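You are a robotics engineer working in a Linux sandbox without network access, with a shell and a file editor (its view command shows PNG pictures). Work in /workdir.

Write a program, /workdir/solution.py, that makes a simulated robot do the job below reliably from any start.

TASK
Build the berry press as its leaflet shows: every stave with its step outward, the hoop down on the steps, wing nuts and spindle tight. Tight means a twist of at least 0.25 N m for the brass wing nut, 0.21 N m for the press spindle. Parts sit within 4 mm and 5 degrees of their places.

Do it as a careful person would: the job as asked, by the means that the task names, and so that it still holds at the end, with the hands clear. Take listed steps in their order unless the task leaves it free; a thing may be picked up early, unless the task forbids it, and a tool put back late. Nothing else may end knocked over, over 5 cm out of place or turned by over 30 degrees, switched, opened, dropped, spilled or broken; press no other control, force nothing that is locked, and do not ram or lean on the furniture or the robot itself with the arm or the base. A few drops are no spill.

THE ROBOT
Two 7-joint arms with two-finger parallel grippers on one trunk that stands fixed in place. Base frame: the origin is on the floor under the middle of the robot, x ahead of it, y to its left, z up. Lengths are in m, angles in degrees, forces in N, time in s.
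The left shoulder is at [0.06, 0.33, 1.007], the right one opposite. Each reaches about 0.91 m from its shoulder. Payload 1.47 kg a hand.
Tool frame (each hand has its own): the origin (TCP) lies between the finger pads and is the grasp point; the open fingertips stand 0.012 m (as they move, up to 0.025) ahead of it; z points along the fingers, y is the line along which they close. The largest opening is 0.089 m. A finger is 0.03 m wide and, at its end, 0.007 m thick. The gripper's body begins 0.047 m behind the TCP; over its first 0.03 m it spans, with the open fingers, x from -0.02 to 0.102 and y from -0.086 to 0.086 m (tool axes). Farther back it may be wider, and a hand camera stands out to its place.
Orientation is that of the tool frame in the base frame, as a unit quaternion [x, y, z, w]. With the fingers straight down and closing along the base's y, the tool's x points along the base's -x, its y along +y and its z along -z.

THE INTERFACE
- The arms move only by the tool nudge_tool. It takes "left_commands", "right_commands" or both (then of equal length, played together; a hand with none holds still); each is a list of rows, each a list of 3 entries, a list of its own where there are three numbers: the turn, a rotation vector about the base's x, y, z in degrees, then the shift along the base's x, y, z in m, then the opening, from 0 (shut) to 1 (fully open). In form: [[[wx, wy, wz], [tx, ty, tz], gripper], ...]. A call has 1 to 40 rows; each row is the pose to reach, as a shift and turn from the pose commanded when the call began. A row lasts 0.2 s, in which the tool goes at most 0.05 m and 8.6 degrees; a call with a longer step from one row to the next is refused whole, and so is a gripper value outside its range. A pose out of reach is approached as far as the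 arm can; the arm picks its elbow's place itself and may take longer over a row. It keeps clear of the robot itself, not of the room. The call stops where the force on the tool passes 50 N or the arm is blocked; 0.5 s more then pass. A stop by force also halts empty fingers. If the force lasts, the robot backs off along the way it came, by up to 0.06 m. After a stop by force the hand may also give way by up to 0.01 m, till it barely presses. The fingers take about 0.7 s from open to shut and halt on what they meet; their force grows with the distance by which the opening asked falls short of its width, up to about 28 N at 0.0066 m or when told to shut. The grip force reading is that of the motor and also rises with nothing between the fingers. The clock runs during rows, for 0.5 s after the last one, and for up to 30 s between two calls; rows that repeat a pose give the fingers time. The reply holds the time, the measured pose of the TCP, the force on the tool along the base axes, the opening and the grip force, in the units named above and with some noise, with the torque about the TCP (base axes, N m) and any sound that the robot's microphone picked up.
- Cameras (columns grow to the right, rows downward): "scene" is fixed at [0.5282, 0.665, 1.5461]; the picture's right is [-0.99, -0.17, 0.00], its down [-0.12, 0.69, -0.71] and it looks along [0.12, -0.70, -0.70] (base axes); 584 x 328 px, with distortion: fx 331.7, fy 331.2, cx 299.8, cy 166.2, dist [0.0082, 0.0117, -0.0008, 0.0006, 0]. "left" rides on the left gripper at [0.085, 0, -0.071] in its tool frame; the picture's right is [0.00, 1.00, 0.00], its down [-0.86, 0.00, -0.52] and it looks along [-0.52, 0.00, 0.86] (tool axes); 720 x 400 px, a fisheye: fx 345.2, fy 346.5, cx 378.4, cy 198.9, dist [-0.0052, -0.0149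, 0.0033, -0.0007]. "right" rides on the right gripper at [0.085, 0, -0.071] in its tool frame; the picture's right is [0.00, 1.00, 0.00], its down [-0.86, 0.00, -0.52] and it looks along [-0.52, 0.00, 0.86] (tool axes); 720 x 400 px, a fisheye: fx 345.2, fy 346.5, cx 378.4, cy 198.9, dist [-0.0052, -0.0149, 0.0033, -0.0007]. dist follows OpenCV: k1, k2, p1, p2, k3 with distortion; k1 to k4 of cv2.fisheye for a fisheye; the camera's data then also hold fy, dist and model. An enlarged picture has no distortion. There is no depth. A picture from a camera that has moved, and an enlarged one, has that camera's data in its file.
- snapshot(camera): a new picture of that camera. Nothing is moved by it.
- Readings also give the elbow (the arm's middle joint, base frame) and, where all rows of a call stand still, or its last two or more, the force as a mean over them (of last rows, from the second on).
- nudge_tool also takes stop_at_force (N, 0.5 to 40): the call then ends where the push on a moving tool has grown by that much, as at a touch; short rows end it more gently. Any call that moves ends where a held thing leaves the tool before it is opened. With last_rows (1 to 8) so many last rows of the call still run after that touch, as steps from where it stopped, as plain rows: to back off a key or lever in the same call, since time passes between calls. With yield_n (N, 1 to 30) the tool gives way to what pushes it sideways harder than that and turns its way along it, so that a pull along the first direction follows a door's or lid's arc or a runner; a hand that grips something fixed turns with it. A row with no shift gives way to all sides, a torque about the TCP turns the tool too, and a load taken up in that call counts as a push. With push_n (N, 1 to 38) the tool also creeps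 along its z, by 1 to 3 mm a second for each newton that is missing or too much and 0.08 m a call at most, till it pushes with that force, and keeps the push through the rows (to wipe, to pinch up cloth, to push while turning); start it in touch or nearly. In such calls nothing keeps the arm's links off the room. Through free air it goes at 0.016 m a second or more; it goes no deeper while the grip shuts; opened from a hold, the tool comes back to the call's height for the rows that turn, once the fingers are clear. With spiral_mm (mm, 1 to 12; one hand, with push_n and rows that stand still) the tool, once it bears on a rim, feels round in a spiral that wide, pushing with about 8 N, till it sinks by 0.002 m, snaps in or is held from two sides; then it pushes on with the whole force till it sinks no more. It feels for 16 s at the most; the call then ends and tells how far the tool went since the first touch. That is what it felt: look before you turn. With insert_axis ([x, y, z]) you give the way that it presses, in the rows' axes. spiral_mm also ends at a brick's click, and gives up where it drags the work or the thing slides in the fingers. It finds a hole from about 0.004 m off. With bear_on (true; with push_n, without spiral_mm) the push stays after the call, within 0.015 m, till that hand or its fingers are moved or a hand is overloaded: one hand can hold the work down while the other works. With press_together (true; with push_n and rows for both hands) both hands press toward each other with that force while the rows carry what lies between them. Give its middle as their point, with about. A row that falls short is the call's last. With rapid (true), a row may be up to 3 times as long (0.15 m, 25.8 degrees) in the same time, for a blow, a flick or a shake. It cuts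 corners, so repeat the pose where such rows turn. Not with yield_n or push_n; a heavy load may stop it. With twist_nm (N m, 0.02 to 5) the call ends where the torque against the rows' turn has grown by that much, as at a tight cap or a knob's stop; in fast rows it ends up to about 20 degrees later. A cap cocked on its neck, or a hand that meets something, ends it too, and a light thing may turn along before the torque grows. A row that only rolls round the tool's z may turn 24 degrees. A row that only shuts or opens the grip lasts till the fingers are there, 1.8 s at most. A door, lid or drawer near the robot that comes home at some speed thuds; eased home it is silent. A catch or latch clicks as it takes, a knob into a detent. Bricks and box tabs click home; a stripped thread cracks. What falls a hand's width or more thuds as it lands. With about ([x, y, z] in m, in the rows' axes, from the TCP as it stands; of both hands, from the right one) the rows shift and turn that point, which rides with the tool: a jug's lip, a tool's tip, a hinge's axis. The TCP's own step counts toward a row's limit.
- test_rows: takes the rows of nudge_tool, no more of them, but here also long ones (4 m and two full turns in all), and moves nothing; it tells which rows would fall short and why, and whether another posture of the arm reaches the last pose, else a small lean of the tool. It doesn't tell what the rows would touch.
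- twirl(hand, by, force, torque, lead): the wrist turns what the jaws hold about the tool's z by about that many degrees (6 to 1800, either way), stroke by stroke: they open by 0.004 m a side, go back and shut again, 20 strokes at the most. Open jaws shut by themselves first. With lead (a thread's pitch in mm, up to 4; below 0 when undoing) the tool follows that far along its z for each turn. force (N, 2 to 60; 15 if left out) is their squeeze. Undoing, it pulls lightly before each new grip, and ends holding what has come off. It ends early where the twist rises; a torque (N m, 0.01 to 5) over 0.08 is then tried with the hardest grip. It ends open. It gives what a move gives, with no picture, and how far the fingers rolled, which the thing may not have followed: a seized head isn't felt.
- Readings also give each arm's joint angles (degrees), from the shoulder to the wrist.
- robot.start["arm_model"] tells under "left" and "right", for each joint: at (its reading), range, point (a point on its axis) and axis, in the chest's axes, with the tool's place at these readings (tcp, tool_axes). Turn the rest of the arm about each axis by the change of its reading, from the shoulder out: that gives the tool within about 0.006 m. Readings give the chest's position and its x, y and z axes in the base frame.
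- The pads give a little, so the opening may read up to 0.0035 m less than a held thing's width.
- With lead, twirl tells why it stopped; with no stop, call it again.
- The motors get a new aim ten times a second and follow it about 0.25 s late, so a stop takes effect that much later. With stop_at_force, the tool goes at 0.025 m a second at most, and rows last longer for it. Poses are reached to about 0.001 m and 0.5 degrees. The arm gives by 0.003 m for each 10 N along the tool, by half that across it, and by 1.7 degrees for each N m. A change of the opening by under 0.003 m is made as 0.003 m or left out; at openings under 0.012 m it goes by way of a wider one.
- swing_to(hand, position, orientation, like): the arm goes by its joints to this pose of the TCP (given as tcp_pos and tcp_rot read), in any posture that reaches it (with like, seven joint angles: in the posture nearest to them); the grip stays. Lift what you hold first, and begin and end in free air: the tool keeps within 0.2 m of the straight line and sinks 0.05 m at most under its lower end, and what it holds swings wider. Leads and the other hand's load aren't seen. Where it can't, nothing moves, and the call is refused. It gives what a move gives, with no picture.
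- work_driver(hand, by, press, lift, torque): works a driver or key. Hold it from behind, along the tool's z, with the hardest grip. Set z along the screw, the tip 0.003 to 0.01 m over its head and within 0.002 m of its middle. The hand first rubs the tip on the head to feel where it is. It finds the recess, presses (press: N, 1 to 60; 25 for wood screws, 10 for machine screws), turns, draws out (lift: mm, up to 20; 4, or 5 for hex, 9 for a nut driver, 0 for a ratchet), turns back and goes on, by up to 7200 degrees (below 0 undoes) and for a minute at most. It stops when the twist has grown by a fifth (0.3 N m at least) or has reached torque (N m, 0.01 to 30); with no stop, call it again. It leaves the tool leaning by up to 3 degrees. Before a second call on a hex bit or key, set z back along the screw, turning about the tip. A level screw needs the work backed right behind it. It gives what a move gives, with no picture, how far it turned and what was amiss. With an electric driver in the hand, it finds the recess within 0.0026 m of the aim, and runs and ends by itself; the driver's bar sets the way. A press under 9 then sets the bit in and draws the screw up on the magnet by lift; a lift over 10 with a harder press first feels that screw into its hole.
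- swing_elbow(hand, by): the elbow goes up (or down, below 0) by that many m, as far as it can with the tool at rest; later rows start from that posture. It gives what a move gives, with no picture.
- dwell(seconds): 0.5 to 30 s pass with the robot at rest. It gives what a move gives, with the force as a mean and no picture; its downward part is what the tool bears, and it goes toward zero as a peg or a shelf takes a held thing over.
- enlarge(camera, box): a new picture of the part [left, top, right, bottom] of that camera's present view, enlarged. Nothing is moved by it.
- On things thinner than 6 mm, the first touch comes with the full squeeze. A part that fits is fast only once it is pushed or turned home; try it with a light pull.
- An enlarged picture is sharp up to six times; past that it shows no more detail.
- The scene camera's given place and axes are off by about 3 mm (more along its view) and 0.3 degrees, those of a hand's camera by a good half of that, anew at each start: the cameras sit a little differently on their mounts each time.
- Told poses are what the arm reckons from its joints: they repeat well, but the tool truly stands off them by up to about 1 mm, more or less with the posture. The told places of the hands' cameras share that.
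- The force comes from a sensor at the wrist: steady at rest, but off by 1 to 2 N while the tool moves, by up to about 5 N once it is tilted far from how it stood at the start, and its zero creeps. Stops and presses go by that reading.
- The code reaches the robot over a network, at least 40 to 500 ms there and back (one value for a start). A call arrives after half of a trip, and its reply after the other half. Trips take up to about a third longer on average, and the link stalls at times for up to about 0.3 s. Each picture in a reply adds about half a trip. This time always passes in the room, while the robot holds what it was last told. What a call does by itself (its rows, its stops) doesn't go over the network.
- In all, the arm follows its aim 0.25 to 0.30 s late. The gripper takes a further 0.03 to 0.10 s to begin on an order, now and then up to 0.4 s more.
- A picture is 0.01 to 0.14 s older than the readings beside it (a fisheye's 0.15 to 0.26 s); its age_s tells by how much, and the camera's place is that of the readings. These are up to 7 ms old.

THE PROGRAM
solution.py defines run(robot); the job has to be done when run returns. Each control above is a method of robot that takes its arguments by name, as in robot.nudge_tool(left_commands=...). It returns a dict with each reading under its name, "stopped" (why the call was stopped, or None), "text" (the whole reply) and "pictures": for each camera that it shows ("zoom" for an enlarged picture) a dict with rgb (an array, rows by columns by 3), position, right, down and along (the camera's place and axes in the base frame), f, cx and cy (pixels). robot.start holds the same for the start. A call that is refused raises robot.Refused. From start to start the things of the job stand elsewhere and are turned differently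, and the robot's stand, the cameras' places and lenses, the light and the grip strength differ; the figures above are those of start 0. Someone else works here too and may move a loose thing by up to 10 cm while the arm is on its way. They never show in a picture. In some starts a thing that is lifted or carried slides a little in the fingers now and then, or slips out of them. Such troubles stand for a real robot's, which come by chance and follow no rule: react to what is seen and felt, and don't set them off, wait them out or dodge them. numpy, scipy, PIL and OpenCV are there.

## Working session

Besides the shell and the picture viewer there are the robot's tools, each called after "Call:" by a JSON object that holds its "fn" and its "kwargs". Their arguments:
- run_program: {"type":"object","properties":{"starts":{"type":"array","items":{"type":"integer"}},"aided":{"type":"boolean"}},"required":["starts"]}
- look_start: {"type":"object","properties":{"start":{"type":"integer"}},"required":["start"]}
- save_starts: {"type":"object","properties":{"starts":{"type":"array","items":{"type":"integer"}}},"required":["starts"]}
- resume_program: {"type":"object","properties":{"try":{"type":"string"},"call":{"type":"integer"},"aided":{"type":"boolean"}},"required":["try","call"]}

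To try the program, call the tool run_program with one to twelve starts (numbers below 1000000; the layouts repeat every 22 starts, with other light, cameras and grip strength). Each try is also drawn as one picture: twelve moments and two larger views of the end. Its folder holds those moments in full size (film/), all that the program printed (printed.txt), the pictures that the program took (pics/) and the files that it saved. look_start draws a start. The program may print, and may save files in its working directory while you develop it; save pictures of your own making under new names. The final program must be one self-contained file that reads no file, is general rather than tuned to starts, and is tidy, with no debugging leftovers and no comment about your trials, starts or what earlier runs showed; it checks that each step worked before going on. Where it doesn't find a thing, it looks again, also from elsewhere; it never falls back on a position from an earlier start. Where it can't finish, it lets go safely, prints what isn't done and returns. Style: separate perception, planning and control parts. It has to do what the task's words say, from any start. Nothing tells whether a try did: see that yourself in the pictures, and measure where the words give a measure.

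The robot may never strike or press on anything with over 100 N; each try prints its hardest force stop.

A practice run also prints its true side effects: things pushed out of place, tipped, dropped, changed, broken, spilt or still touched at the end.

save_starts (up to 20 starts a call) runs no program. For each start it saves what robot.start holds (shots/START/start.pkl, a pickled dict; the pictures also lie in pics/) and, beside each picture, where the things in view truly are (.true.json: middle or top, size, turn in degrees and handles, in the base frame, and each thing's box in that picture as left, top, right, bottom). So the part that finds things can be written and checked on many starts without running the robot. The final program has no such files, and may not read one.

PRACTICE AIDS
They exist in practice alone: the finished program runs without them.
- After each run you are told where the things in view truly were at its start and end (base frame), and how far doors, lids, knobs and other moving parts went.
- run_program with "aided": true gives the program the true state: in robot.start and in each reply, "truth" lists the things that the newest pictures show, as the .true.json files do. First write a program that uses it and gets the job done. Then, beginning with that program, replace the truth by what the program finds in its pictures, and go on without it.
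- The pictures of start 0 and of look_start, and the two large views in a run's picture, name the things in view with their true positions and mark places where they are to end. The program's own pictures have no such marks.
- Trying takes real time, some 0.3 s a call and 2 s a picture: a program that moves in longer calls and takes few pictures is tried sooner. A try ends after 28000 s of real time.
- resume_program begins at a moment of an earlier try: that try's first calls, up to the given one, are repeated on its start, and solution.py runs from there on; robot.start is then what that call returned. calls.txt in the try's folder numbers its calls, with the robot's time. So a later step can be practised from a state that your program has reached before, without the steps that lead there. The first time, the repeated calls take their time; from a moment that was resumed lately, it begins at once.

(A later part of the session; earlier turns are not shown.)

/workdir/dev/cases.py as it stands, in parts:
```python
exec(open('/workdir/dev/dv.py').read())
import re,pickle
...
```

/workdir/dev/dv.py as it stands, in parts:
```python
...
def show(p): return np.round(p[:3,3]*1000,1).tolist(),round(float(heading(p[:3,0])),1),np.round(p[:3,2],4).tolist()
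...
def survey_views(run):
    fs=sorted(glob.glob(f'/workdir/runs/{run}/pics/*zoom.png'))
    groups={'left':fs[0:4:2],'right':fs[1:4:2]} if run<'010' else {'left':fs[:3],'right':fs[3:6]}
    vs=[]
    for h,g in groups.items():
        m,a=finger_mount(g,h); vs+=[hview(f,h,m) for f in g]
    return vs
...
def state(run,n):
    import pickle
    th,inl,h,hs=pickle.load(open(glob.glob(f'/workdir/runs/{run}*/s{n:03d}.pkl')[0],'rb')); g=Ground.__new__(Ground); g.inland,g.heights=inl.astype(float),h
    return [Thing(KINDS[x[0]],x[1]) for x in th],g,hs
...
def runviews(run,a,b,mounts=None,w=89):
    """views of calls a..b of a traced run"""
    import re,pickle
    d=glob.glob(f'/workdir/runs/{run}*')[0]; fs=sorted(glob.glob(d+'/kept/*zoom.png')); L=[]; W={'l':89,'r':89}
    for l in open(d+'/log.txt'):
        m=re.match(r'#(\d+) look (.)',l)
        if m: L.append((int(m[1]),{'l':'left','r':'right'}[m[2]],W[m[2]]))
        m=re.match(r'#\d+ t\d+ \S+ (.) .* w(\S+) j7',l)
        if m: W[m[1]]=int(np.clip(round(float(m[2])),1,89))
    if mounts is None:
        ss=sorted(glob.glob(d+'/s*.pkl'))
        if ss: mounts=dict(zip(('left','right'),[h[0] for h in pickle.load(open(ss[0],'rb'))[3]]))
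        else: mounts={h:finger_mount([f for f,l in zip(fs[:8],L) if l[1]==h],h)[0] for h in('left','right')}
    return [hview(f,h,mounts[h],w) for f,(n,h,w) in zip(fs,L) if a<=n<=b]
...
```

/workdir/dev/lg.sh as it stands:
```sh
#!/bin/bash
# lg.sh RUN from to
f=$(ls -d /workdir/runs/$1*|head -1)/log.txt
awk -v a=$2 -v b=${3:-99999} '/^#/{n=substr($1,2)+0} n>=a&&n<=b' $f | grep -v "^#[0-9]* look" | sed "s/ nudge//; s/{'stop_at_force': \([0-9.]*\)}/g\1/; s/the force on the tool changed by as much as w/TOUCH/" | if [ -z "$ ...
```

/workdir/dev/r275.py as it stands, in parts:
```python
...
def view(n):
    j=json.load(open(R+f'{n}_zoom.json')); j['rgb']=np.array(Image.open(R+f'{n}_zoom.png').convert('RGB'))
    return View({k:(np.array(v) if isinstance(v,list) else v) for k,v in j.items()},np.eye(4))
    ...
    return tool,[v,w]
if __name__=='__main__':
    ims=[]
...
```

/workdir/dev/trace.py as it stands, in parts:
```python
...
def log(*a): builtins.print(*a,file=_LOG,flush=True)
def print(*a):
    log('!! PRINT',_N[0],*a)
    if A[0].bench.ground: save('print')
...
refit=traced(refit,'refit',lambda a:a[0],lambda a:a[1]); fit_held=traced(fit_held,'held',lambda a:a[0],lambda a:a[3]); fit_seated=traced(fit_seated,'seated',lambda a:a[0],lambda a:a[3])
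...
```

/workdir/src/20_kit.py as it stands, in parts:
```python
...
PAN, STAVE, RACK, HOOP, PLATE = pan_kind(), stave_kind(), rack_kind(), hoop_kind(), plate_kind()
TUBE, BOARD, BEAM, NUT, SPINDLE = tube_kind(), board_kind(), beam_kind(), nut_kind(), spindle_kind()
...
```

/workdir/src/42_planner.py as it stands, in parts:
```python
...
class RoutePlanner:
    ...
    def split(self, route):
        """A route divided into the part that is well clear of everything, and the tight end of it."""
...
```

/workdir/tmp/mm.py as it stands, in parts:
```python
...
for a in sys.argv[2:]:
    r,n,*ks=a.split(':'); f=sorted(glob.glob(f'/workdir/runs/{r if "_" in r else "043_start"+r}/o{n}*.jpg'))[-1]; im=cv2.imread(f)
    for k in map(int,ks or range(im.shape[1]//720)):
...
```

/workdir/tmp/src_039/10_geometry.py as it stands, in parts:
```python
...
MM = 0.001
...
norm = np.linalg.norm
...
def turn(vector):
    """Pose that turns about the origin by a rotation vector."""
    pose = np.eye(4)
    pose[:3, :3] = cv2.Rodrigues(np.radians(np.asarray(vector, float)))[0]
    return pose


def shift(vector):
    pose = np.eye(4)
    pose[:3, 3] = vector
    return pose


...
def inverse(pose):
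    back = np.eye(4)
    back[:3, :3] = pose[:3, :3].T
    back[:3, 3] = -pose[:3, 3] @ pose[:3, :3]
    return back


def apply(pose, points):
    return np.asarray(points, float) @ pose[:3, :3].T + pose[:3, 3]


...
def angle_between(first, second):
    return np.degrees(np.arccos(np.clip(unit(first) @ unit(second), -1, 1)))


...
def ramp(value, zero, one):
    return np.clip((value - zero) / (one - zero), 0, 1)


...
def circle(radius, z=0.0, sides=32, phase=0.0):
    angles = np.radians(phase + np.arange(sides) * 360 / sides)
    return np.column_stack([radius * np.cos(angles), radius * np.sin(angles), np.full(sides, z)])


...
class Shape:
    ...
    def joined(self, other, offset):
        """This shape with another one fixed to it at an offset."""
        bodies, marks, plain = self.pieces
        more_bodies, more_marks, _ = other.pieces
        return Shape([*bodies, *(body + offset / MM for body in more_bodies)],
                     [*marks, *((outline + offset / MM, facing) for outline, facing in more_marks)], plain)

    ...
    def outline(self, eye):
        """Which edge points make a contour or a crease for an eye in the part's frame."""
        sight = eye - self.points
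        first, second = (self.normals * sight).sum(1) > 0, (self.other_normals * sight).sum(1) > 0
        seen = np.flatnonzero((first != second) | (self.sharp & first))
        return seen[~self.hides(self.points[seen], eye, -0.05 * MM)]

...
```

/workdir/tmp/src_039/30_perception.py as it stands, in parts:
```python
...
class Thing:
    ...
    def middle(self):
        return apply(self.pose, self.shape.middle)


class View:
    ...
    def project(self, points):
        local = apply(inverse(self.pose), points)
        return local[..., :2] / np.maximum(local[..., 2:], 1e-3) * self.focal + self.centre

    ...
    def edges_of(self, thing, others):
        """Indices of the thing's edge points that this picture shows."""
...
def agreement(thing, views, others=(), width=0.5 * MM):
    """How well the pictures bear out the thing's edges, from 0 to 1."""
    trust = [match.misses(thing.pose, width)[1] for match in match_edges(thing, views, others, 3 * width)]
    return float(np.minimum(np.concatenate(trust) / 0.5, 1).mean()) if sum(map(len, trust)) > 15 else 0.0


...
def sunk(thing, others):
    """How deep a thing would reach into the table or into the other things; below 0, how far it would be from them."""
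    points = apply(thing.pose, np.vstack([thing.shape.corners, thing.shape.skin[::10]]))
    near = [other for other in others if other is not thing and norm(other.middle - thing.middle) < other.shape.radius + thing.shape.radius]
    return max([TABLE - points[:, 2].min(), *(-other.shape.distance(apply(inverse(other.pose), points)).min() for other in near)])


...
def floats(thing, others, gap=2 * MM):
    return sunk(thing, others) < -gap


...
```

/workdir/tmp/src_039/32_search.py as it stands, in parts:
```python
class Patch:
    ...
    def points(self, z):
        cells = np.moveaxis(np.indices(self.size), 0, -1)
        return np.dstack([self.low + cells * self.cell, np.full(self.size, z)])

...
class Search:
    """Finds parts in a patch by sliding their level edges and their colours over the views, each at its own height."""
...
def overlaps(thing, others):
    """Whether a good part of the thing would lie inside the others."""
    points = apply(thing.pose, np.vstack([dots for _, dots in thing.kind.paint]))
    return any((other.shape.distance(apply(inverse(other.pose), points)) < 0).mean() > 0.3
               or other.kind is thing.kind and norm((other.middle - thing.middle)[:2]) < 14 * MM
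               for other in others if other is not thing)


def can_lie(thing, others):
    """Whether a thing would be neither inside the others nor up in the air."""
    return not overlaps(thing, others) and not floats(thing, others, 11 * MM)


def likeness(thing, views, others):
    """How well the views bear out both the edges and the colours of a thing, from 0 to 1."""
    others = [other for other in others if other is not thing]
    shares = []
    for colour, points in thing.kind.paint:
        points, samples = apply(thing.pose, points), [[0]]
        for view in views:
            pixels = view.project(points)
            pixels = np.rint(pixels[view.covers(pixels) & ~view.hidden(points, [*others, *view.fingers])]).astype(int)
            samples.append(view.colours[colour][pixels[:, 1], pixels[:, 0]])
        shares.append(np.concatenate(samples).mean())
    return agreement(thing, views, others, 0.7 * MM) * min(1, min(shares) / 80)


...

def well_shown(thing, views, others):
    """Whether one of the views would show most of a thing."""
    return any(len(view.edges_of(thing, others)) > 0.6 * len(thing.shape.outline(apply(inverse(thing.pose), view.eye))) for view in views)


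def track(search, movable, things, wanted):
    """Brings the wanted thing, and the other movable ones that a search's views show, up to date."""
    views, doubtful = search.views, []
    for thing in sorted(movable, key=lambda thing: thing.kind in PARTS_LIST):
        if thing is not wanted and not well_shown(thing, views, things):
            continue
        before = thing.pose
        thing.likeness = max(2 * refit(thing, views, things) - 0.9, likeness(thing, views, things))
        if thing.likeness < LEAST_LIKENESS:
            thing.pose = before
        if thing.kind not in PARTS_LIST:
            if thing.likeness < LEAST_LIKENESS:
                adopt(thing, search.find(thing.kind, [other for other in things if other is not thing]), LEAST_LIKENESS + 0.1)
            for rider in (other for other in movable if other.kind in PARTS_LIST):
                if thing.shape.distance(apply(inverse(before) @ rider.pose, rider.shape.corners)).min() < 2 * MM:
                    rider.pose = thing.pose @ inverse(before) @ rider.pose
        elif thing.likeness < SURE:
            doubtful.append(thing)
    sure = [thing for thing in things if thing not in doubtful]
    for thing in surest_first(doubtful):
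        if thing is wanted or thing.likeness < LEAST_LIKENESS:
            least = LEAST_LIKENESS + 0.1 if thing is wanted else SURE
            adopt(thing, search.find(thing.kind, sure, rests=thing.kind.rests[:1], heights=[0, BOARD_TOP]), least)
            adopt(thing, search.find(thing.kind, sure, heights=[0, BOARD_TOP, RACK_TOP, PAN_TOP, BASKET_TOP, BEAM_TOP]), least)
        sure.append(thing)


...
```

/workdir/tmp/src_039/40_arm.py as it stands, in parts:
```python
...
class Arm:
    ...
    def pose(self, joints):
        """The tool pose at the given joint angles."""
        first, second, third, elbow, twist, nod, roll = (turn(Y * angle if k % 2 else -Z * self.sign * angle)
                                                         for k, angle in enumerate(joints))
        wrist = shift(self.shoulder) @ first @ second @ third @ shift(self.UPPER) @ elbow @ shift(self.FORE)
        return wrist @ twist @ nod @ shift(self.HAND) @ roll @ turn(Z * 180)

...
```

View /workdir/tmp/m.png

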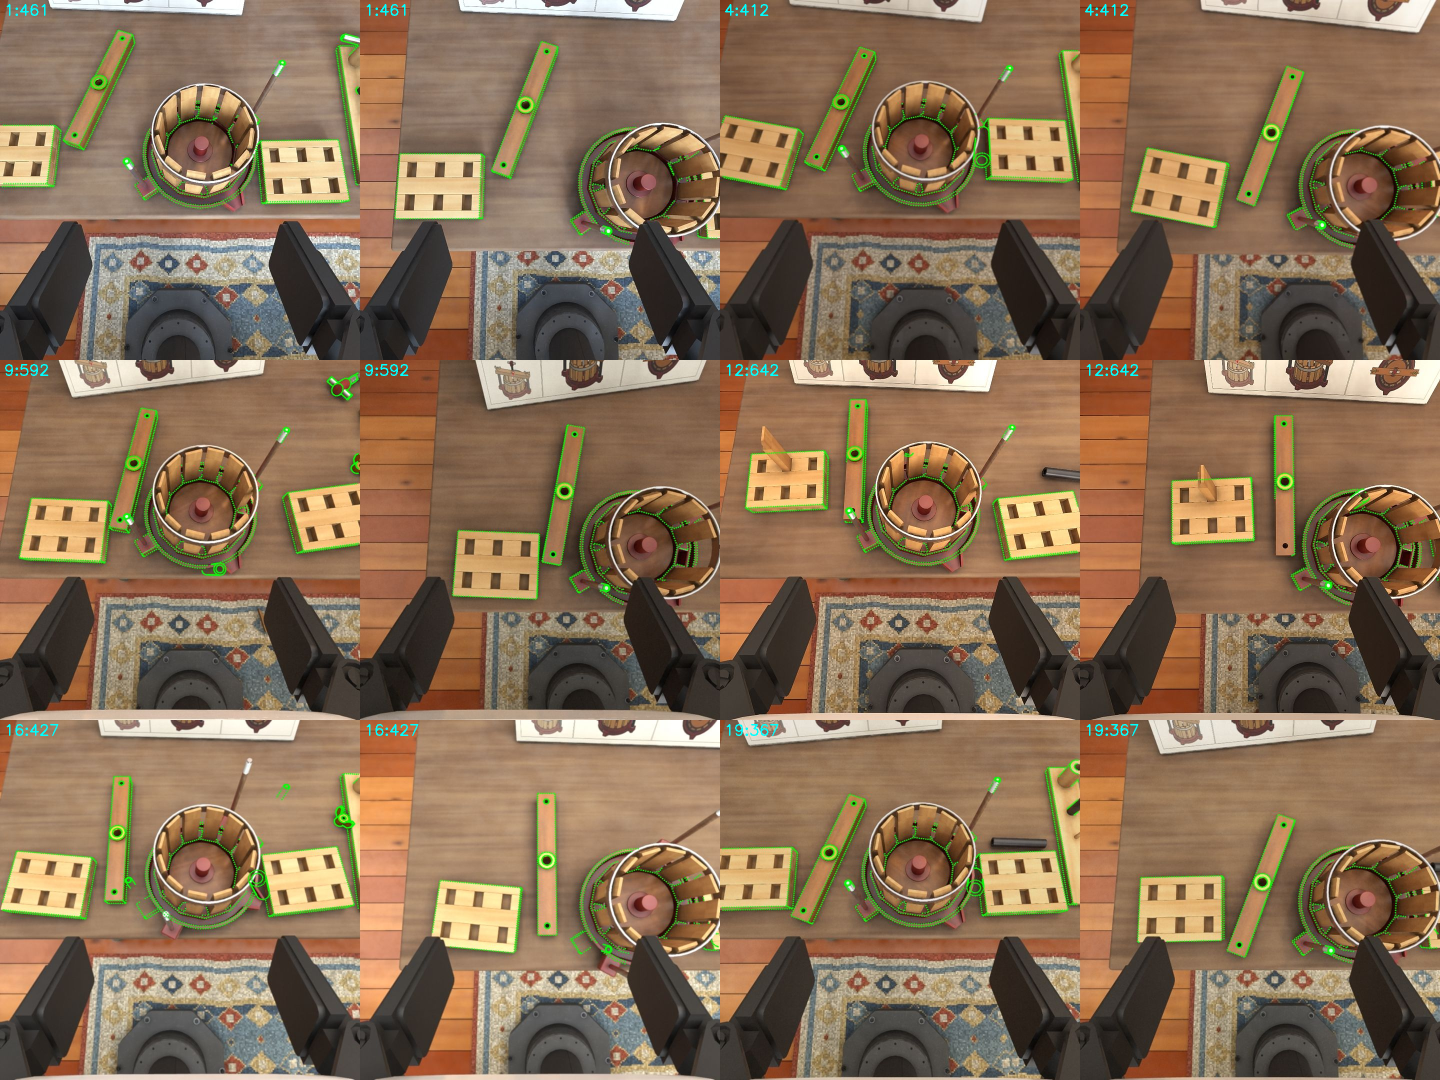

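```bash
cd /workdir && sed -n 5,150p src/30_perception.py
```

```text
class Thing:
    """A shape with the pose at which it is believed to be."""

    def __init__(self, kind, pose, shape=None):
        self.kind, self.pose, self.shape = kind, pose, shape or kind.shape
        self.likeness = 0.0

    def at(self, pose):
        return Thing(self.kind, pose, self.shape)

    def move_to(self, pose):
        """Takes on a pose; a round thing keeps its roll."""
        self.pose = pose if self.kind.period else frame(pose[:3, 3], self.pose[:3, 1], pose[:3, 2])

    @property
    def middle(self):
        return apply(self.pose, self.shape.middle)


class View:
    """An enlarged (undistorted) picture. `mount` corrects the told camera pose; `fingers` hide part of it."""

    def __init__(self, picture, mount, fingers=()):
        self.rgb = picture["rgb"]
        self.told = frame(picture["position"], picture["down"], picture["along"])
        self.pose = self.told @ mount
        self.focal = picture["f"]
        self.centre = np.array([picture["cx"], picture["cy"]]) - 0.5
        self.fingers = list(fingers)
        smooth = cv2.GaussianBlur(self.rgb.astype(np.float32), (0, 0), 0.8)
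        self.tone = np.log(smooth + 0.25 * smooth.mean() + 1)

    @property
    def eye(self):
        return self.pose[:3, 3]

    def clear(self):
        """1 where the picture is not taken up by the fingers, else 0."""
        return self.beside(self.fingers, 4)

    def beside(self, things, margin):
        """1 where the picture is more than `margin` pixels away from the things, else 0."""
        mask = np.ones(self.rgb.shape[:2], np.uint8)
        for thing in things:
            for solid in thing.shape.solids:
                corners = apply(thing.pose, solid.corners)
                if ((corners - self.eye) @ self.pose[:3, 2]).min() > 10 * MM:
                    cv2.fillConvexPoly(mask, cv2.convexHull(self.project(corners).astype(np.int32)), 0)
        return cv2.erode(mask, None, iterations=margin)

    def hues(self):
        """Logarithmic lightness against the whole picture, and redness and yellowness against the grey fingers."""
        red, green, blue = cv2.split(np.log(cv2.blur(self.rgb, (3, 3)).astype(np.float32) + 8))
        light, redness, yellowness = (red + green) / 2, red - green, green - blue
        grey = cv2.dilate(self.clear, None, iterations=14) == 0
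        return light - np.median(light[self.clear > 0]), redness - np.median(redness[grey]), yellowness - np.median(yellowness[grey])

    def colours(self):
        """For each colour of the kit, how much each pixel looks like it, in per cent."""
        light, redness, yellowness = self.hues()
        brass = ramp(yellowness - redness, 0.25, 0.45) * ramp(redness, -0.22, -0.14)
        shares = {"red": ramp(redness - yellowness, 0.06, 0.2), "brass": brass,
                  "wood": ramp(yellowness, 0.08, 0.16) * ramp(redness + yellowness, 0.24, 0.34) * (1 - brass) * ramp(light, -0.9, -0.5),
                  "pale": ramp(light, 0.12, 0.28) * ramp(yellowness, 0.1, 0.18),
                  "steel": ramp(np.abs(redness + 0.05) + np.abs(yellowness + 0.04), 0.29, 0.15) * ramp(light, -0.6, -0.1),
                  "black": ramp(light, -0.1, -0.45) * ramp(np.abs(redness - yellowness), 0.3, 0.15)}
        return {colour: (100 * share).astype(np.uint8) for colour, share in shares.items()}

    def project(self, points):
        local = apply(inverse(self.pose), points)
        return local[..., :2] / np.maximum(local[..., 2:], 1e-3) * self.focal + self.centre

    def covers(self, pixels, border=4):
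        return ((pixels >= border) & (pixels < np.array(self.rgb.shape[1::-1]) - border)).all(-1)

    def hidden(self, points, things, margin=0.7 * MM):
        hidden = np.zeros(len(points), bool)
        middles, radii = np.reshape([thing.middle for thing in things], (-1, 3)), np.array([thing.shape.radius for thing in things])
        for thing in itertools.compress(things, in_line(middles, radii + margin, points, self.eye).any(1)):
            back = inverse(thing.pose)
            hidden |= thing.shape.hides(apply(back, points), apply(back, self.eye), margin)
        return hidden

    def edges_of(self, thing, others):
        """Indices of the thing's edge points that this picture shows."""
        index = thing.shape.outline(apply(inverse(thing.pose), self.eye))
        points = apply(thing.pose, thing.shape.points[index])
        end_on = np.abs((unit(points - self.eye) * (thing.shape.tangents[index] @ thing.pose[:3, :3].T)).sum(1)) > 0.985
        others = [other for other in [*others, *self.fingers] if other is not thing]
        return index[self.covers(self.project(points)) & ~end_on & ~self.hidden(points, others)]


def sample_image(image, pixels):
    pixels = pixels.astype(np.float32)
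    return cv2.remap(image, pixels[..., 0], pixels[..., 1], cv2.INTER_LINEAR, borderMode=cv2.BORDER_REPLICATE)


class EdgeMatch:
    """For each visible edge point of a thing, the strongest picture edges within reach across it."""

    CHOICES = 4
    FAINTEST = 0.022

    def __init__(self, view, thing, others, reach):
        self.view = view
        index = view.edges_of(thing, others)
        self.points = thing.shape.points[index]
        if not len(index):
            return
        points = apply(thing.pose, self.points)
        pixels = view.project(points)
        along = unit(view.project(points + MM * thing.shape.tangents[index] @ thing.pose[:3, :3].T) - pixels)
        self.across = along[:, ::-1] * [1, -1]
        self.scale = view.focal / max(50 * MM, np.median((points - view.eye) @ view.pose[:3, 2]))
        half = int(max(3, reach * self.scale)) + 2
        offsets = np.arange(-half, half + 1.0)
        line = pixels[:, None] + offsets[:, None] * self.across[:, None]
        profile = np.mean([sample_image(view.tone, line + step * along[:, None]) for step in (-3, -1.5, 0, 1.5, 3)], 0)
        slope = norm(profile[:, 2:] - profile[:, :-2], axis=2) / 2
        before, here, after = slope[:, :-2], slope[:, 1:-1], slope[:, 2:]
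        peak = np.where((here > before) & (here >= after) & (here > self.FAINTEST), here, 0)
        place = offsets[2:-2] + 0.5 * (before - after) / np.minimum(before - 2 * here + after, -1e-9)
        best = np.argsort(-peak, axis=1)[:, :self.CHOICES]
        peak = np.take_along_axis(peak, best, 1)
        self.strength = peak / (peak + 0.08)
        self.places = np.where(peak > 0, np.take_along_axis(place, best, 1), 0) + (pixels * self.across).sum(1)[:, None]

    def misses(self, pose, width):
        """Signed distance from each point to its likeliest edge, and how far that edge can be trusted."""
        here = (self.view.project(apply(pose, self.points)) * self.across).sum(1)
        miss = (self.places - here[:, None]) / self.scale
        trust = self.strength * np.exp(-0.5 * (miss / max(width, 0.7 / self.scale)) ** 2)
        best = np.arange(len(miss)), trust.argmax(1)
        return miss[best], trust[best]

    def gradient(self, pose):
        """The points in the base frame, and the direction in which moving each lessens its miss."""
        points = apply(pose, self.points)
        local = apply(inverse(self.view.pose), points)
        sideways = np.column_stack([self.across, -(self.across * local[:, :2]).sum(1) / local[:, 2]])
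        return points, sideways * (self.view.focal / self.scale / local[:, 2:]) @ self.view.pose[:3, :3].T


def match_edges(thing, views, others, reach):
```

```bash
cd /workdir && cat dev/dv.py | cut -c1-220; python - <<'E'
p='src/32_search.py'; s=open(p).read()
s=s.replace('''def likeness(thing, views, others):
    """How well the views bear out both the edges and the colours of a thing, from 0 to 1."""
''','''def shares_shown(thing, views, others):
    """For each view, how much of a thing's outline it would show."""
    return [len(view.edges_of(thing, others)) / max(1, len(thing.shape.outline(apply(inverse(thing.pose), view.eye)))) for view in views]


def likeness(thing, views, others):
    """How well the views bear out both the edges and the colours of a thing, from 0 to 1; what is mostly hidden counts for less."""
''')
s=s.replace("""    return agreement(thing, views, others, 0.7 * MM) * min(1, min(shares) / 80)
""","""    return agreement(thing, views, others, 0.7 * MM) * min(1, min(shares) / 80) * ramp(sum(shares_shown(thing, views, others)), 0.2, 1)
""")
s=s.replace('''def well_shown(thing, views, others):
    """Whether one of the views would show most of a thing."""
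    return any(len(view.edges_of(thing, others)) > 0.6 * len(thing.shape.outline(apply(inverse(thing.pose), view.eye))) for view in views)


''','')
s=s.replace("""        if thing is not wanted and not well_shown(thing, views, things):
            continue
        before = thing.pose
        thing.likeness = max(2 * refit(thing, views, things) - 0.9, likeness(thing, views, things))
""","""        before, well_shown = thing.pose, max(shares_shown(thing, views, things)) > 0.6
        if thing is not wanted and not well_shown:
            continue
        thing.likeness = max((2 * refit(thing, views, things) - 0.9) * well_shown, likeness(thing, views, things))
""")
s=s.replace('''    """Whether a thing would be neither inside the others nor up in the air."""
    return not overlaps(thing, others) and not floats(thing, others, 11 * MM)''','''    """Whether a thing would be neither inside the table or the others nor up in the air."""
    return sunk(thing, []) < 8 * MM and not overlaps(thing, others) and not floats(thing, others, 11 * MM)''')
open(p,'w').write(s)
E
cat > dev/retrack.py <<'E'
"""re-runs the track after a print: python dev/retrack.py RUN:N ..."""
exec(open('/workdir/dev/dv.py').read())
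import re,time,os
JOINED=PAN.shape.joined(BEAM.shape,Z*.129); T=[]
def case(a):
    r,n=a.split(':'); r=r if '_' in r else '043_start'+r; n=int(n); d='/workdir/runs/'+r
    th,g,hs=state(r,n); raw=pickle.load(open(f'{d}/s{n:03d}.pkl','rb'))[0]; loose=[t for t,x in zip(th,raw) if not x[2]]
    if not any(t.kind is BEAM for t in th): th[0].shape=JOINED
    c=0
    for l in open(d+'/log.txt'):
        m=re.match(r'#(\d+)',l); c=int(m[1]) if m else c
        m=re.match(r'    refit (.*) \((\S+) (\S+) (\S+) y(\S+) t(\S+)\)',l)
        if m and c<=n: last=m
        if c>n and 'TRACK' in l and '*' in l: break
    same=[t for t in loose if t.kind.name==last[1]]; o=np.array(last.groups()[1:],float)
    w=max(same,key=lambda t:t.middle[2])
    if w.middle[2]>.82 and floats(w,th): w.pose=shift(o[:3]*MM)@turn(Z*o[3])@turn(X*o[4])
    else: w=min(same,key=lambda t:norm(t.pose[:3,3]-o[:3]*MM))
    return w,runviews(r,n+1,c),loose,th,g
if __name__=='__main__':
  for a in sys.argv[1:]:
    w,V,loose,th,g=case(a); mid=np.mean([v.eye for v in V],0)+X*.04; t0=time.time(); old={t:t.middle for t in loose}; r=.27+.1*(len(V)>2)
    track(Search(V,mid-r,mid+r,g),loose,th,w)
    print(a,w.kind.name,(w.middle*1000).astype(int),'tilt %d like %.2f'%(angle_between(w.pose[:3,2],Z),w.likeness),np.round(shares_shown(w,V,th),2),'%ds'%(time.time()-t0),[(t.kind.name,int(norm(t.middle-old[t])*1000),round(float(t.likeness),2)) for t in loose if t is not w and norm(t.middle-old[t])>.006],flush=True)
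    for v in V[:int(os.environ.get('NV',1))]:
        im=v.rgb[:,:,::-1].copy()
        for t in loose:
            for u in v.project(apply(t.pose,t.shape.points[v.edges_of(t,th)])): cv2.circle(im,tuple(np.round(u*16).astype(int)),14,(255,0,255) if t is w else (0,255,0),-1,cv2.LINE_AA,4)
        cv2.putText(im,a,(8,30),0,1,(255,255,0),2); T.append(im)
  while len(T)%3: T.append(T[0]*0)
  cv2.imwrite('/workdir/tmp/%s.png'%os.environ.get('OUT','m'),cv2.resize(np.vstack([np.hstack(T[i:i+3]) for i in range(0,len(T),3)]),None,fx=.6,fy=.6,interpolation=cv2.INTER_AREA))
E
export OMP_NUM_THREADS=1; (OUT=n python dev/retrack.py 1:456 4:407 9:587 12:637 16:422 19:362 9:602 9:610 9:619 > tmp/a.txt 2>&1) & python dev/retrack.py 12:341 12:350 12:79 12:277 4:550 9:293 > tmp/b.txt 2>&1; wait; cat tmp/a.txt tmp/b.txt | cut -c1-200
```

```text
import json,glob,cv2,numpy as np,inspect,sys,time
for f in sorted(glob.glob('/workdir/src/[1-4]*.py')): exec(compile(open(f).read(),f,'exec'))
def pic(f):
    f=f.replace('.png',''); j=json.load(open(f+'.json')); j={k:(np.array(v) if isinstance(v,list) else v) for k,v in j.items()}
    j['rgb']=cv2.imread(f+'.png')[:,:,::-1].copy(); return j
def mnt(c): return shift(c[:3])@turn(np.degrees(c[3:6]))
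def draw(view,things,s=1,others=None,crop=False):
    im=cv2.resize(view.rgb[:,:,::-1].copy(),None,fx=s,fy=s,interpolation=cv2.INTER_CUBIC)
    for t in things:
        i=view.edges_of(t,things if others is None else others)
        for u in view.project(apply(t.pose,t.shape.points[i])):
            cv2.circle(im,tuple(np.round(((u+.5)*s-.5)*16).astype(int)),14,(0,255,0),-1,cv2.LINE_AA,4)
    return im
def sheet(ims,cols,out='/workdir/tmp/m.png'):
    H=max(i.shape[0] for i in ims);W=max(i.shape[1] for i in ims)
    M=np.zeros(((len(ims)+cols-1)//cols*H,cols*W,3),np.uint8)
    for k,i in enumerate(ims): M[k//cols*H:k//cols*H+i.shape[0],k%cols*W:k%cols*W+i.shape[1]]=i
    cv2.imwrite(out,M)
def show(p): return np.round(p[:3,3]*1000,1).tolist(),round(float(heading(p[:3,0])),1),np.round(p[:3,2],4).tolist()
def fit_dims(make,names,items,widths=(1.0,.6,.35,.25),mount=None,posefree=(1,1,1,1,1,1),extra=False,fixed={}):
    """items: list of (pose, views, others). Fits shape dims (+poses, +camera mount)."""
    from scipy.spatial import cKDTree
    cover=Shape._cover; Shape._cover=lambda s,x:None
    par={n:inspect.signature(make).parameters[n].default for n in names}; par.update(fixed)
    poses=[i[0] for i in items]; ex=np.zeros(3)
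    for w in widths:
      for it in range(2):
        sh=make(**par); alt=[make(**{**par,n:par[n]+.05}) for n in names]
        J=[];r=[];W=[]
        for k,(p0,views,others) in enumerate(items):
            th=Thing(None,poses[k],sh)
            for m in match_edges(th,views,others,2.5*w*MM):
                miss,tr=m.misses(th.pose,w*MM); P,G=m.gradient(th.pose)
                cols=[]
                for a in alt:
                    d,i=cKDTree(a.points).query(m.points); dp=a.points[i]-m.points
                    dp-=(dp*a.tangents[i]).sum(1)[:,None]*a.tangents[i]; dp[norm(dp,axis=1)>.15*MM]=0
                    cols.append(((dp@th.pose[:3,:3].T)*G).sum(1)/(.05*MM))
                Jp=np.zeros((len(P),6*len(items))); Jp[:,6*k:6*k+6]=np.hstack([G,np.cross(P-th.pose[:3,3],G)*10])*posefree
                Rc=m.view.pose[:3,:3]
                Jc=-np.hstack([G@Rc,np.cross(P-m.view.eye,G)@Rc*3])*(mount is not None)
                Je=np.c_[m.across/m.scale*1000,((m.view.project(P)-m.view.centre)*m.across).sum(1)/m.scale*3]*extra
                J.append(np.hstack([np.array(cols).T.reshape(len(P),-1),Jp,Jc,Je]));r.append(miss);W.append(tr)
        J=np.vstack(J);r=np.concatenate(r);W=np.concatenate(W)
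        d=np.linalg.solve(J.T*W@J+np.eye(J.shape[1])*.02,J.T*W@r)
        for n,x in zip(names,d): par[n]+=x/MM
        d=d[len(names):]
        for k in range(len(items)): poses[k]=displaced(poses[k],np.degrees(d[6*k+3:6*k+6]*10),d[6*k:6*k+3])
        if mount is not None:
            mount=mount@shift(d[-9:-6])@turn(np.degrees(d[-6:-3]*3)); ex+=d[-3:]*[1000,1000,3]
            for v in {id(v):v for i in items for v in i[1]}.values(): v.pose=v.told@mount; v.centre=v.centre+d[-3:-1]*1000; v.focal*=1+3*d[-1]
    print(make.__name__,{k:round(float(v),2) for k,v in par.items()},'trust %.2f rms %.3f'%(W.mean(),np.sqrt((W*r*r).sum()/W.sum())/MM),ex if extra else '')
    for p in poses[:3]: print('  ',show(p))
    Shape._cover=cover
    return sh,poses,mount
def fk(a,q):
    q=np.array(q,float); q[::2]*=-a.sign
    R3=(turn(Z*q[0])@turn(Y*q[1])@turn(Z*q[2]))[:3,:3];R4=R3@turn(Y*q[3])[:3,:3];R6=R4@(turn(Z*q[4])@turn(Y*q[5]))[:3,:3]
    T=shift(a.shoulder+R3@a.UPPER+R4@a.FORE+R6@a.HAND);T[:3,:3]=R6@turn(Z*(q[6]+180))[:3,:3];return T
CAMERA = frame([0.085, 0, -0.071], [-0.856, 0, -0.517], [-0.517, 0, 0.856])
def told_cam(h):
    t=CAMERA.copy(); t[:3,3]=[.0844,.0004,-.071] if h=='left' else [.0841,-.0013,-.0711]; return t
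def finger_mount(files,h):
    vs=[View(pic(f),np.eye(4)) for f in files]; told=told_cam(h)
    for v in vs: v.pose=told
    t=Thing(None,np.eye(4),fingertips_shape()); a=fit_pose(t,vs,reach=6*MM,slack=(5,5,5,.05,.05,.05),finest=.15*MM)
    return inverse(told)@inverse(t.pose)@told,a
def hview(f,h,m,w=89):
    v=View(pic(f),m); v.fingers=[Thing(None,v.told@inverse(told_cam(h)),gripper_shape(w))]; return v
def survey_views(run):
    fs=sorted(glob.glob(f'/workdir/runs/{run}/pics/*zoom.png'))
    groups={'left':fs[0:4:2],'right':fs[1:4:2]} if run<'010' else {'left':fs[:3],'right':fs[3:6]}
    vs=[]
    for h,g in groups.items():
        m,a=finger_mount(g,h); vs+=[hview(f,h,m) for f in g]
    return vs
SURVEYS=[r.split('/')[-1] for r in sorted(glob.glob('/workdir/runs/009*')+glob.glob('/workdir/runs/01[012]*')) if len(glob.glob(r+'/pics/*zoom.png'))>=4]
def crop(v,t,n=450,others=[]):
    u=v.project(apply(t.pose,t.shape.corners)); c=(u.min(0)+u.max(0))/2; r=np.ptp(u,axis=0).max()/2*1.25; s=n/(2*r)
    w=View.__new__(View); w.__dict__.update(v.__dict__); w.rgb=cv2.warpAffine(v.rgb,np.array([[s,0,n/2-s*c[0]],[0,s,n/2-s*c[1]]]),(n,n),flags=cv2.INTER_CUBIC); w.focal=v.focal*s; w.centre=(v.centre-c)*s+n/2
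    return draw(w,[t],others=others)
KINDS={k.name:k for k in (PAN,STAVE,RACK,HOOP,PLATE,TUBE,BOARD,BEAM,NUT,SPINDLE)}
def world(run):
    import pickle
    th,inl,h=pickle.load(open(f'/workdir/tmp/w_{run}.pkl','rb')); g=Ground.__new__(Ground); g.inland,g.heights=inl,h
    return [Thing(KINDS[n],p) for n,p in th],g
ARMS=[Arm('left',[0,0,1.007]),Arm('right',[0,0,1.007])]
def state(run,n):
    import pickle
    th,inl,h,hs=pickle.load(open(glob.glob(f'/workdir/runs/{run}*/s{n:03d}.pkl')[0],'rb')); g=Ground.__new__(Ground); g.inland,g.heights=inl.astype(float),h
    return [Thing(KINDS[x[0]],x[1]) for x in th],g,hs
def tp(p): return np.round(p[:3,3]*1000).tolist(),round(float(heading(p[:3,0]))),round(float(angle_between(p[:3,2],-Z)))
def runviews(run,a,b,mounts=None,w=89):
    """views of calls a..b of a traced run"""
    import re,pickle
    d=glob.glob(f'/workdir/runs/{run}*')[0]; fs=sorted(glob.glob(d+'/kept/*zoom.png')); L=[]; W={'l':89,'r':89}
    for l in open(d+'/log.txt'):
        m=re.match(r'#(\d+) look (.)',l)
        if m: L.append((int(m[1]),{'l':'left','r':'right'}[m[2]],W[m[2]]))
        m=re.match(r'#\d+ t\d+ \S+ (.) .* w(\S+) j7',l)
        if m: W[m[1]]=int(np.clip(round(float(m[2])),1,89))
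    if mounts is None:
        ss=sorted(glob.glob(d+'/s*.pkl'))
        if ss: mounts=dict(zip(('left','right'),[h[0] for h in pickle.load(open(ss[0],'rb'))[3]]))
        else: mounts={h:finger_mount([f for f,l in zip(fs[:8],L) if l[1]==h],h)[0] for h in('left','right')}
    return [hview(f,h,mounts[h],w) for f,(n,h,w) in zip(fs,L) if a<=n<=b]
def W_(L):
    import pickle
    th,inl,h=pickle.load(open(f'/workdir/tmp/W_{L:02d}.pkl','rb')); g=Ground.__new__(Ground); g.inland,g.heights=inl,h
    return [Thing(KINDS[n],p) for n,p in th],g
def topmap(things,g,s=.45,label='',lo=(.44,-.62),hi=(1.0,.46),pts=()):
    R=Relief(g,things); H=R.levels[1]; a=R.PATCH.cells(np.array([*lo,0])); b=R.PATCH.cells(np.array([*hi,0]))
    im=cv2.applyColorMap(np.clip(np.sqrt(np.maximum(H-TABLE,0)/.2)*255,0,255).astype(np.uint8),cv2.COLORMAP_TURBO)
    off=cv2.resize((g.inland==0).astype(np.uint8),R.PATCH.size[::-1],interpolation=cv2.INTER_NEAREST)>0; im[off&(H<TABLE+.004)]=0
    for arm in ARMS: c=R.PATCH.low; cv2.circle(im,(int((arm.shoulder[1]-c[1])*1000),int((arm.shoulder[0]-c[0])*1000)),660,(200,200,200),1)
    for P in pts: im[R.PATCH.cells(P)]=255
    im=im[a[0]:b[0],a[1]:b[1]][::-1,::-1]; im=cv2.resize(im,None,fx=s,fy=s,interpolation=cv2.INTER_AREA if s<1 else cv2.INTER_NEAREST); cv2.putText(im,label,(4,16),0,.6,(255,255,255),2); return im
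RUNS={int(d.split('start')[1])%22:d.split('/')[-1] for d in sorted(glob.glob('/workdir/runs/019*')+glob.glob('/workdir/runs/02[01]*'))}
Traceback (most recent call last):
  File "/workdir/dev/retrack.py", line 22, in <module>
    w,V,loose,th,g=case(a); mid=np.mean([v.eye for v in V],0)+X*.04; t0=time.time(); old={t:t.middle for t in loose}; r=.27+.1*(len(V)>2)
                   ~~~~^^^
  File "/workdir/dev/retrack.py", line 7, in case
    th,g,hs=state(r,n); raw=pickle.load(open(f'{d}/s{n:03d}.pkl','rb'))[0]; loose=[t for t,x in zip(th,raw) if not x[2]]
                            ^^^^^^
NameError: name 'pickle' is not defined. Did you forget to import 'pickle'?
Traceback (most recent call last):
  File "/workdir/dev/retrack.py", line 22, in <module>
    w,V,loose,th,g=case(a); mid=np.mean([v.eye for v in V],0)+X*.04; t0=time.time(); old={t:t.middle for t in loose}; r=.27+.1*(len(V)>2)
                   ~~~~^^^
  File "/workdir/dev/retrack.py", line 7, in case
    th,g,hs=state(r,n); raw=pickle.load(open(f'{d}/s{n:03d}.pkl','rb'))[0]; loose=[t for t,x in zip(th,raw) if not x[2]]
                            ^^^^^^
NameError: name 'pickle' is not defined. Did you forget to import 'pickle'?
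```

View /workdir/tmp/m.png

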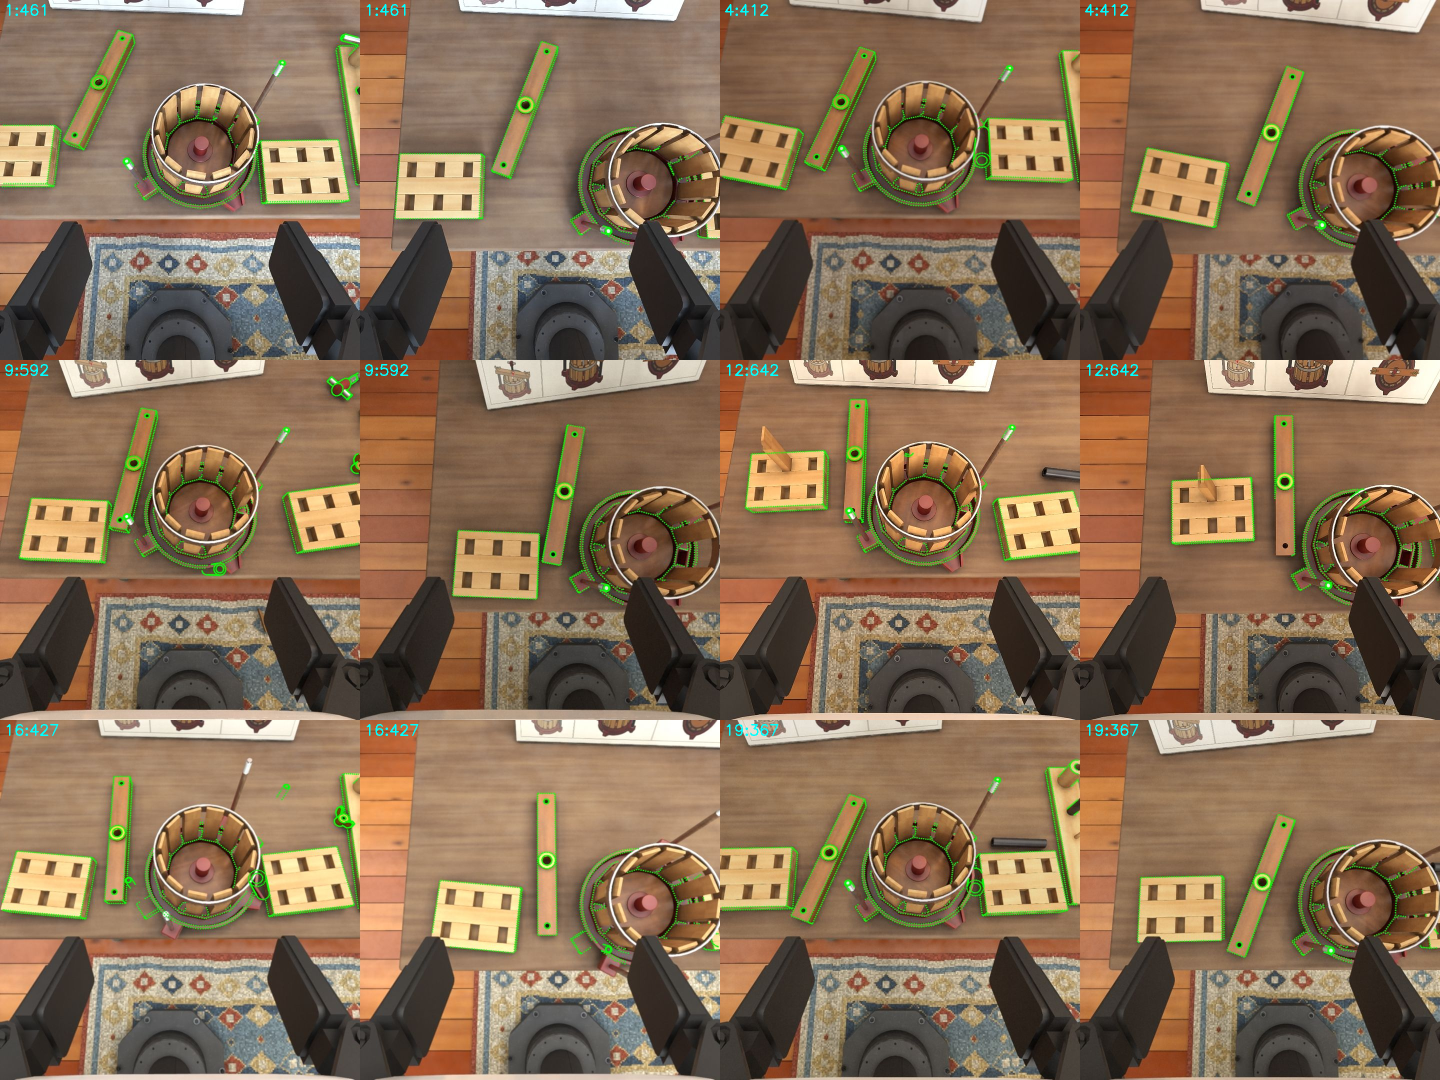

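```bash
cd /workdir && sed -i 's/^import re,time,os/import re,time,os,pickle/' dev/retrack.py; export OMP_NUM_THREADS=1; (OUT=n python dev/retrack.py 1:456 4:407 9:587 12:637 16:422 19:362 9:602 9:610 9:619 > tmp/a.txt 2>&1) & python dev/retrack.py 12:341 12:350 12:79 12:277 4:550 9:293 > tmp/b.txt 2>&1; wait; cat tmp/a.txt tmp/b.txt | cut -c1-200; grep -n "register pan" runs/043_start16/log.txt | awk 'NR%4==0' | sed 's/ moved.*score//; s/register pan//; s/TRUTH.*dyaw//; s/tilt.*//; s/([^y]*y//; s/  */ /g' | tr '\n' ' '
```

```text
numpy/_core/fromnumeric.py:3860: RuntimeWarning: Mean of empty slice.
  return _methods._mean(a, axis=axis, dtype=dtype,
numpy/_core/_methods.py:144: RuntimeWarning: invalid value encountered in scalar divide
  ret = ret.dtype.type(ret / rcount)
/workdir/src/32_search.py:6: RuntimeWarning: invalid value encountered in cast
  self.size = tuple(2 * np.ceil((np.array(high[:2]) - self.low) / cell / 2).astype(int))
Traceback (most recent call last):
  File "/workdir/dev/retrack.py", line 23, in <module>
    track(Search(V,mid-r,mid+r,g),loose,th,w)
    ~~~~~^^^^^^^^^^^^^^^^^^^^^^^^^^^^^^^^^^^^
  File "/workdir/src/32_search.py", line 284, in track
    before, well_shown = thing.pose, max(shares_shown(thing, views, things)) > 0.6
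                                     ~~~^^^^^^^^^^^^^^^^^^^^^^^^^^^^^^^^^^^^
ValueError: max() iterable argument is empty
12:341 stave [ 557 -219  799] tilt 0 like 0.70 [0.48 0.29] 11s [('stave', 40, 0.56), ('stave', 198, 0.69)]
12:350 stave [ 547 -109  791] tilt 0 like 0.59 [0.87 0.03] 5s []
12:79 stave [ 603 -149  829] tilt 0 like 0.66 [0.9 0. ] 6s []
12:277 stave [ 613 -212  800] tilt 0 like 0.63 [0.43 0.38] 4s []
4:550 beam [701 209 754] tilt 1 like 0.00 [0.94 1.  ] 4s []
9:293 stave [ 609 -115  792] tilt 0 like 0.62 [0.74 0.32] 14s []
125: -55.5 t0.0) 0.89 -29.5  173: -55.5 t0.0) 0.75 -29.5  231: -55.9 t0.0) 0.70 -29.9  279: -55.5 t0.0) 0.82 -29.5  329: -56.1 t0.0) 0.82 -29.1  398: -57.6 t0.0) 0.84 -29.6  438: -57.5 t0.0) 0.78 -29.5  484: -57.6 t0.0) 0.83 -29.6  540: -57.5 t0.0) 0.76 -29.5  593: -57.5 t0.0) 0.78 -29.5  666: -57.4 t0.0) 0.80 -29.4  705: -57.5 t0.0) 0.70 -29.5  762: -57.5 t0.0) 0.00 -29.5  
```

```bash
cd /workdir; W=140 dev/lg.sh 043_start16 28 50 | grep -v "TRACK [^p]" | cut -c1-150; ls runs/043_start1/kept | wc -l; grep -c look runs/043_start1/log.txt; grep -h "TRACK pan \*" runs/0[34]*/log.txt | sed 's/.*like \([0-9.]*\).*/\1/' | sort | uniq -c | awk '{printf "%s:%s ",$2,$1}'
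```

```text
#28 t82 r 23  (773.8 -105.7 849.9 y23.6 t15.0) F 0.7 -0.2 0.1 w59.9 j7 3  
    refit pan (750.3 -40.6 741.7 y8.3 t0.2) moved 0.8 0.1 1.5 rot 0.1 -0.1 -0.1 score 0.94  TRUTH d -0.2 0.8 2.1 dyaw 0.3 tilt 0
#30 t83 r 2  (773.6 -106.2 850.7 y23.6 t15.0) F 0.5 0.0 -0.3 w30.0 j7 3  
#31 t87 r 14 g7 (774.1 -106.9 790.8 y23.5 t15.0) F 0.4 0.0 0.0 w30.0 j7 4  
#32 t88 r 2  (774.2 -107.0 791.1 y23.4 t15.0) F 0.3 -0.3 0.3 w21.9 j7 4  
#33 t89 r 3  (770.3 -108.0 791.0 y21.7 t15.4) F 12.9 2.2 -0.5 w21.9 j7 7 e 5.2 -0.3 1.3 
#34 t90 r 4  (759.0 -110.9 790.8 y18.1 t15.1) F 15.3 1.9 -0.3 w22.4 j7 11 e 1.8 -1.9 1.6 
#35 t92 r 3  (751.2 -112.2 790.8 y16.7 t14.8) F 16.9 0.4 -0.1 w22.7 j7 13 e 1.9 -1.8 1.5 
#36 t93 r 5  (733.8 -113.5 789.4 y13.1 t15.0) F 17.9 0.3 0.0 w24.0 j7 19  
#37 t96 r 9  (699.3 -116.1 787.0 y4.8 t14.5) F 14.6 1.6 -0.1 w26.5 j7 30 e -2.7 2.2 -2.5 
#38 t99 r 13  (655.5 -124.6 789.1 y-8.6 t14.8) F 15.8 4.2 -0.3 w26.5 j7 46  
#39 t103 r 17  (592.1 -134.8 788.7 y-23.8 t14.8) F 13.9 3.6 -0.1 w26.7 j7 66 e -0.3 2.2 -0.6 
#40 t105 r 9  (560.7 -141.6 789.8 y-30.3 t14.4) F 13.4 4.8 -0.4 w26.5 j7 75  
#41 t107 r 6 {'yield_n': 2} (560.8 -141.4 789.8 y-30.3 t14.3) F 0.8 0.5 1.7 w26.5 j7 75  
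#42 t109 r 2  (560.6 -142.0 788.2 y-30.3 t14.3) F 0.3 0.1 -0.1 w28.9 j7 75  
#43 t112 r 13 g10 (561.8 -141.5 848.8 y-30.3 t14.3) F 0.3 0.0 -0.5 w28.9 j7 70  
#44 t116 r 16  (478.7 -30.5 1048.7 y-0.4 t43.0) F 0.5 0.4 -0.2 w88.8 j7 72  
#46 t118 r 10  (585.5 -161.0 1051.9 y-0.2 t35.6) F 0.4 0.2 -0.2 w88.8 j7 37  
    TRACK pan * (598.5 -82.9 739.7 y-55.7 t0.5) moved -1.7 2.2 -0.5 like 0.58 TRUTH d -4.6 3.6 0.3 dyaw -29.7 tilt 0
== SAVE 47 draw_pan_near  real 241 cpu 50
#48 t126 r 12  (499.7 -419.8 1060.1 y-13.0 t38.1) F 0.2 0.1 0.2 w88.8 j7 -21  
#49 t130 l 14  (680.6 70.0 793.1 y0.2 t0.3) F 0.3 0.0 -1.2 w32.1 j7 16  
    held beam (679.9 70.1 764.5 y-179.7 t0.3) moved -0.2 -0.0 0.2 rot 0.0 0.3 0.0 score 0.96  TRUTH d -0.0 0.0 -0.5 dyaw 0.3 tilt 0
450
225
0.58:1 0.59:1 0.72:1 0.73:1 0.75:1 0.77:1 0.80:1 0.81:2 0.82:2 0.83:2 0.84:4 0.85:3 0.86:6 0.87:9 0.88:9 0.89:12 0.90:7 0.91:3 
```

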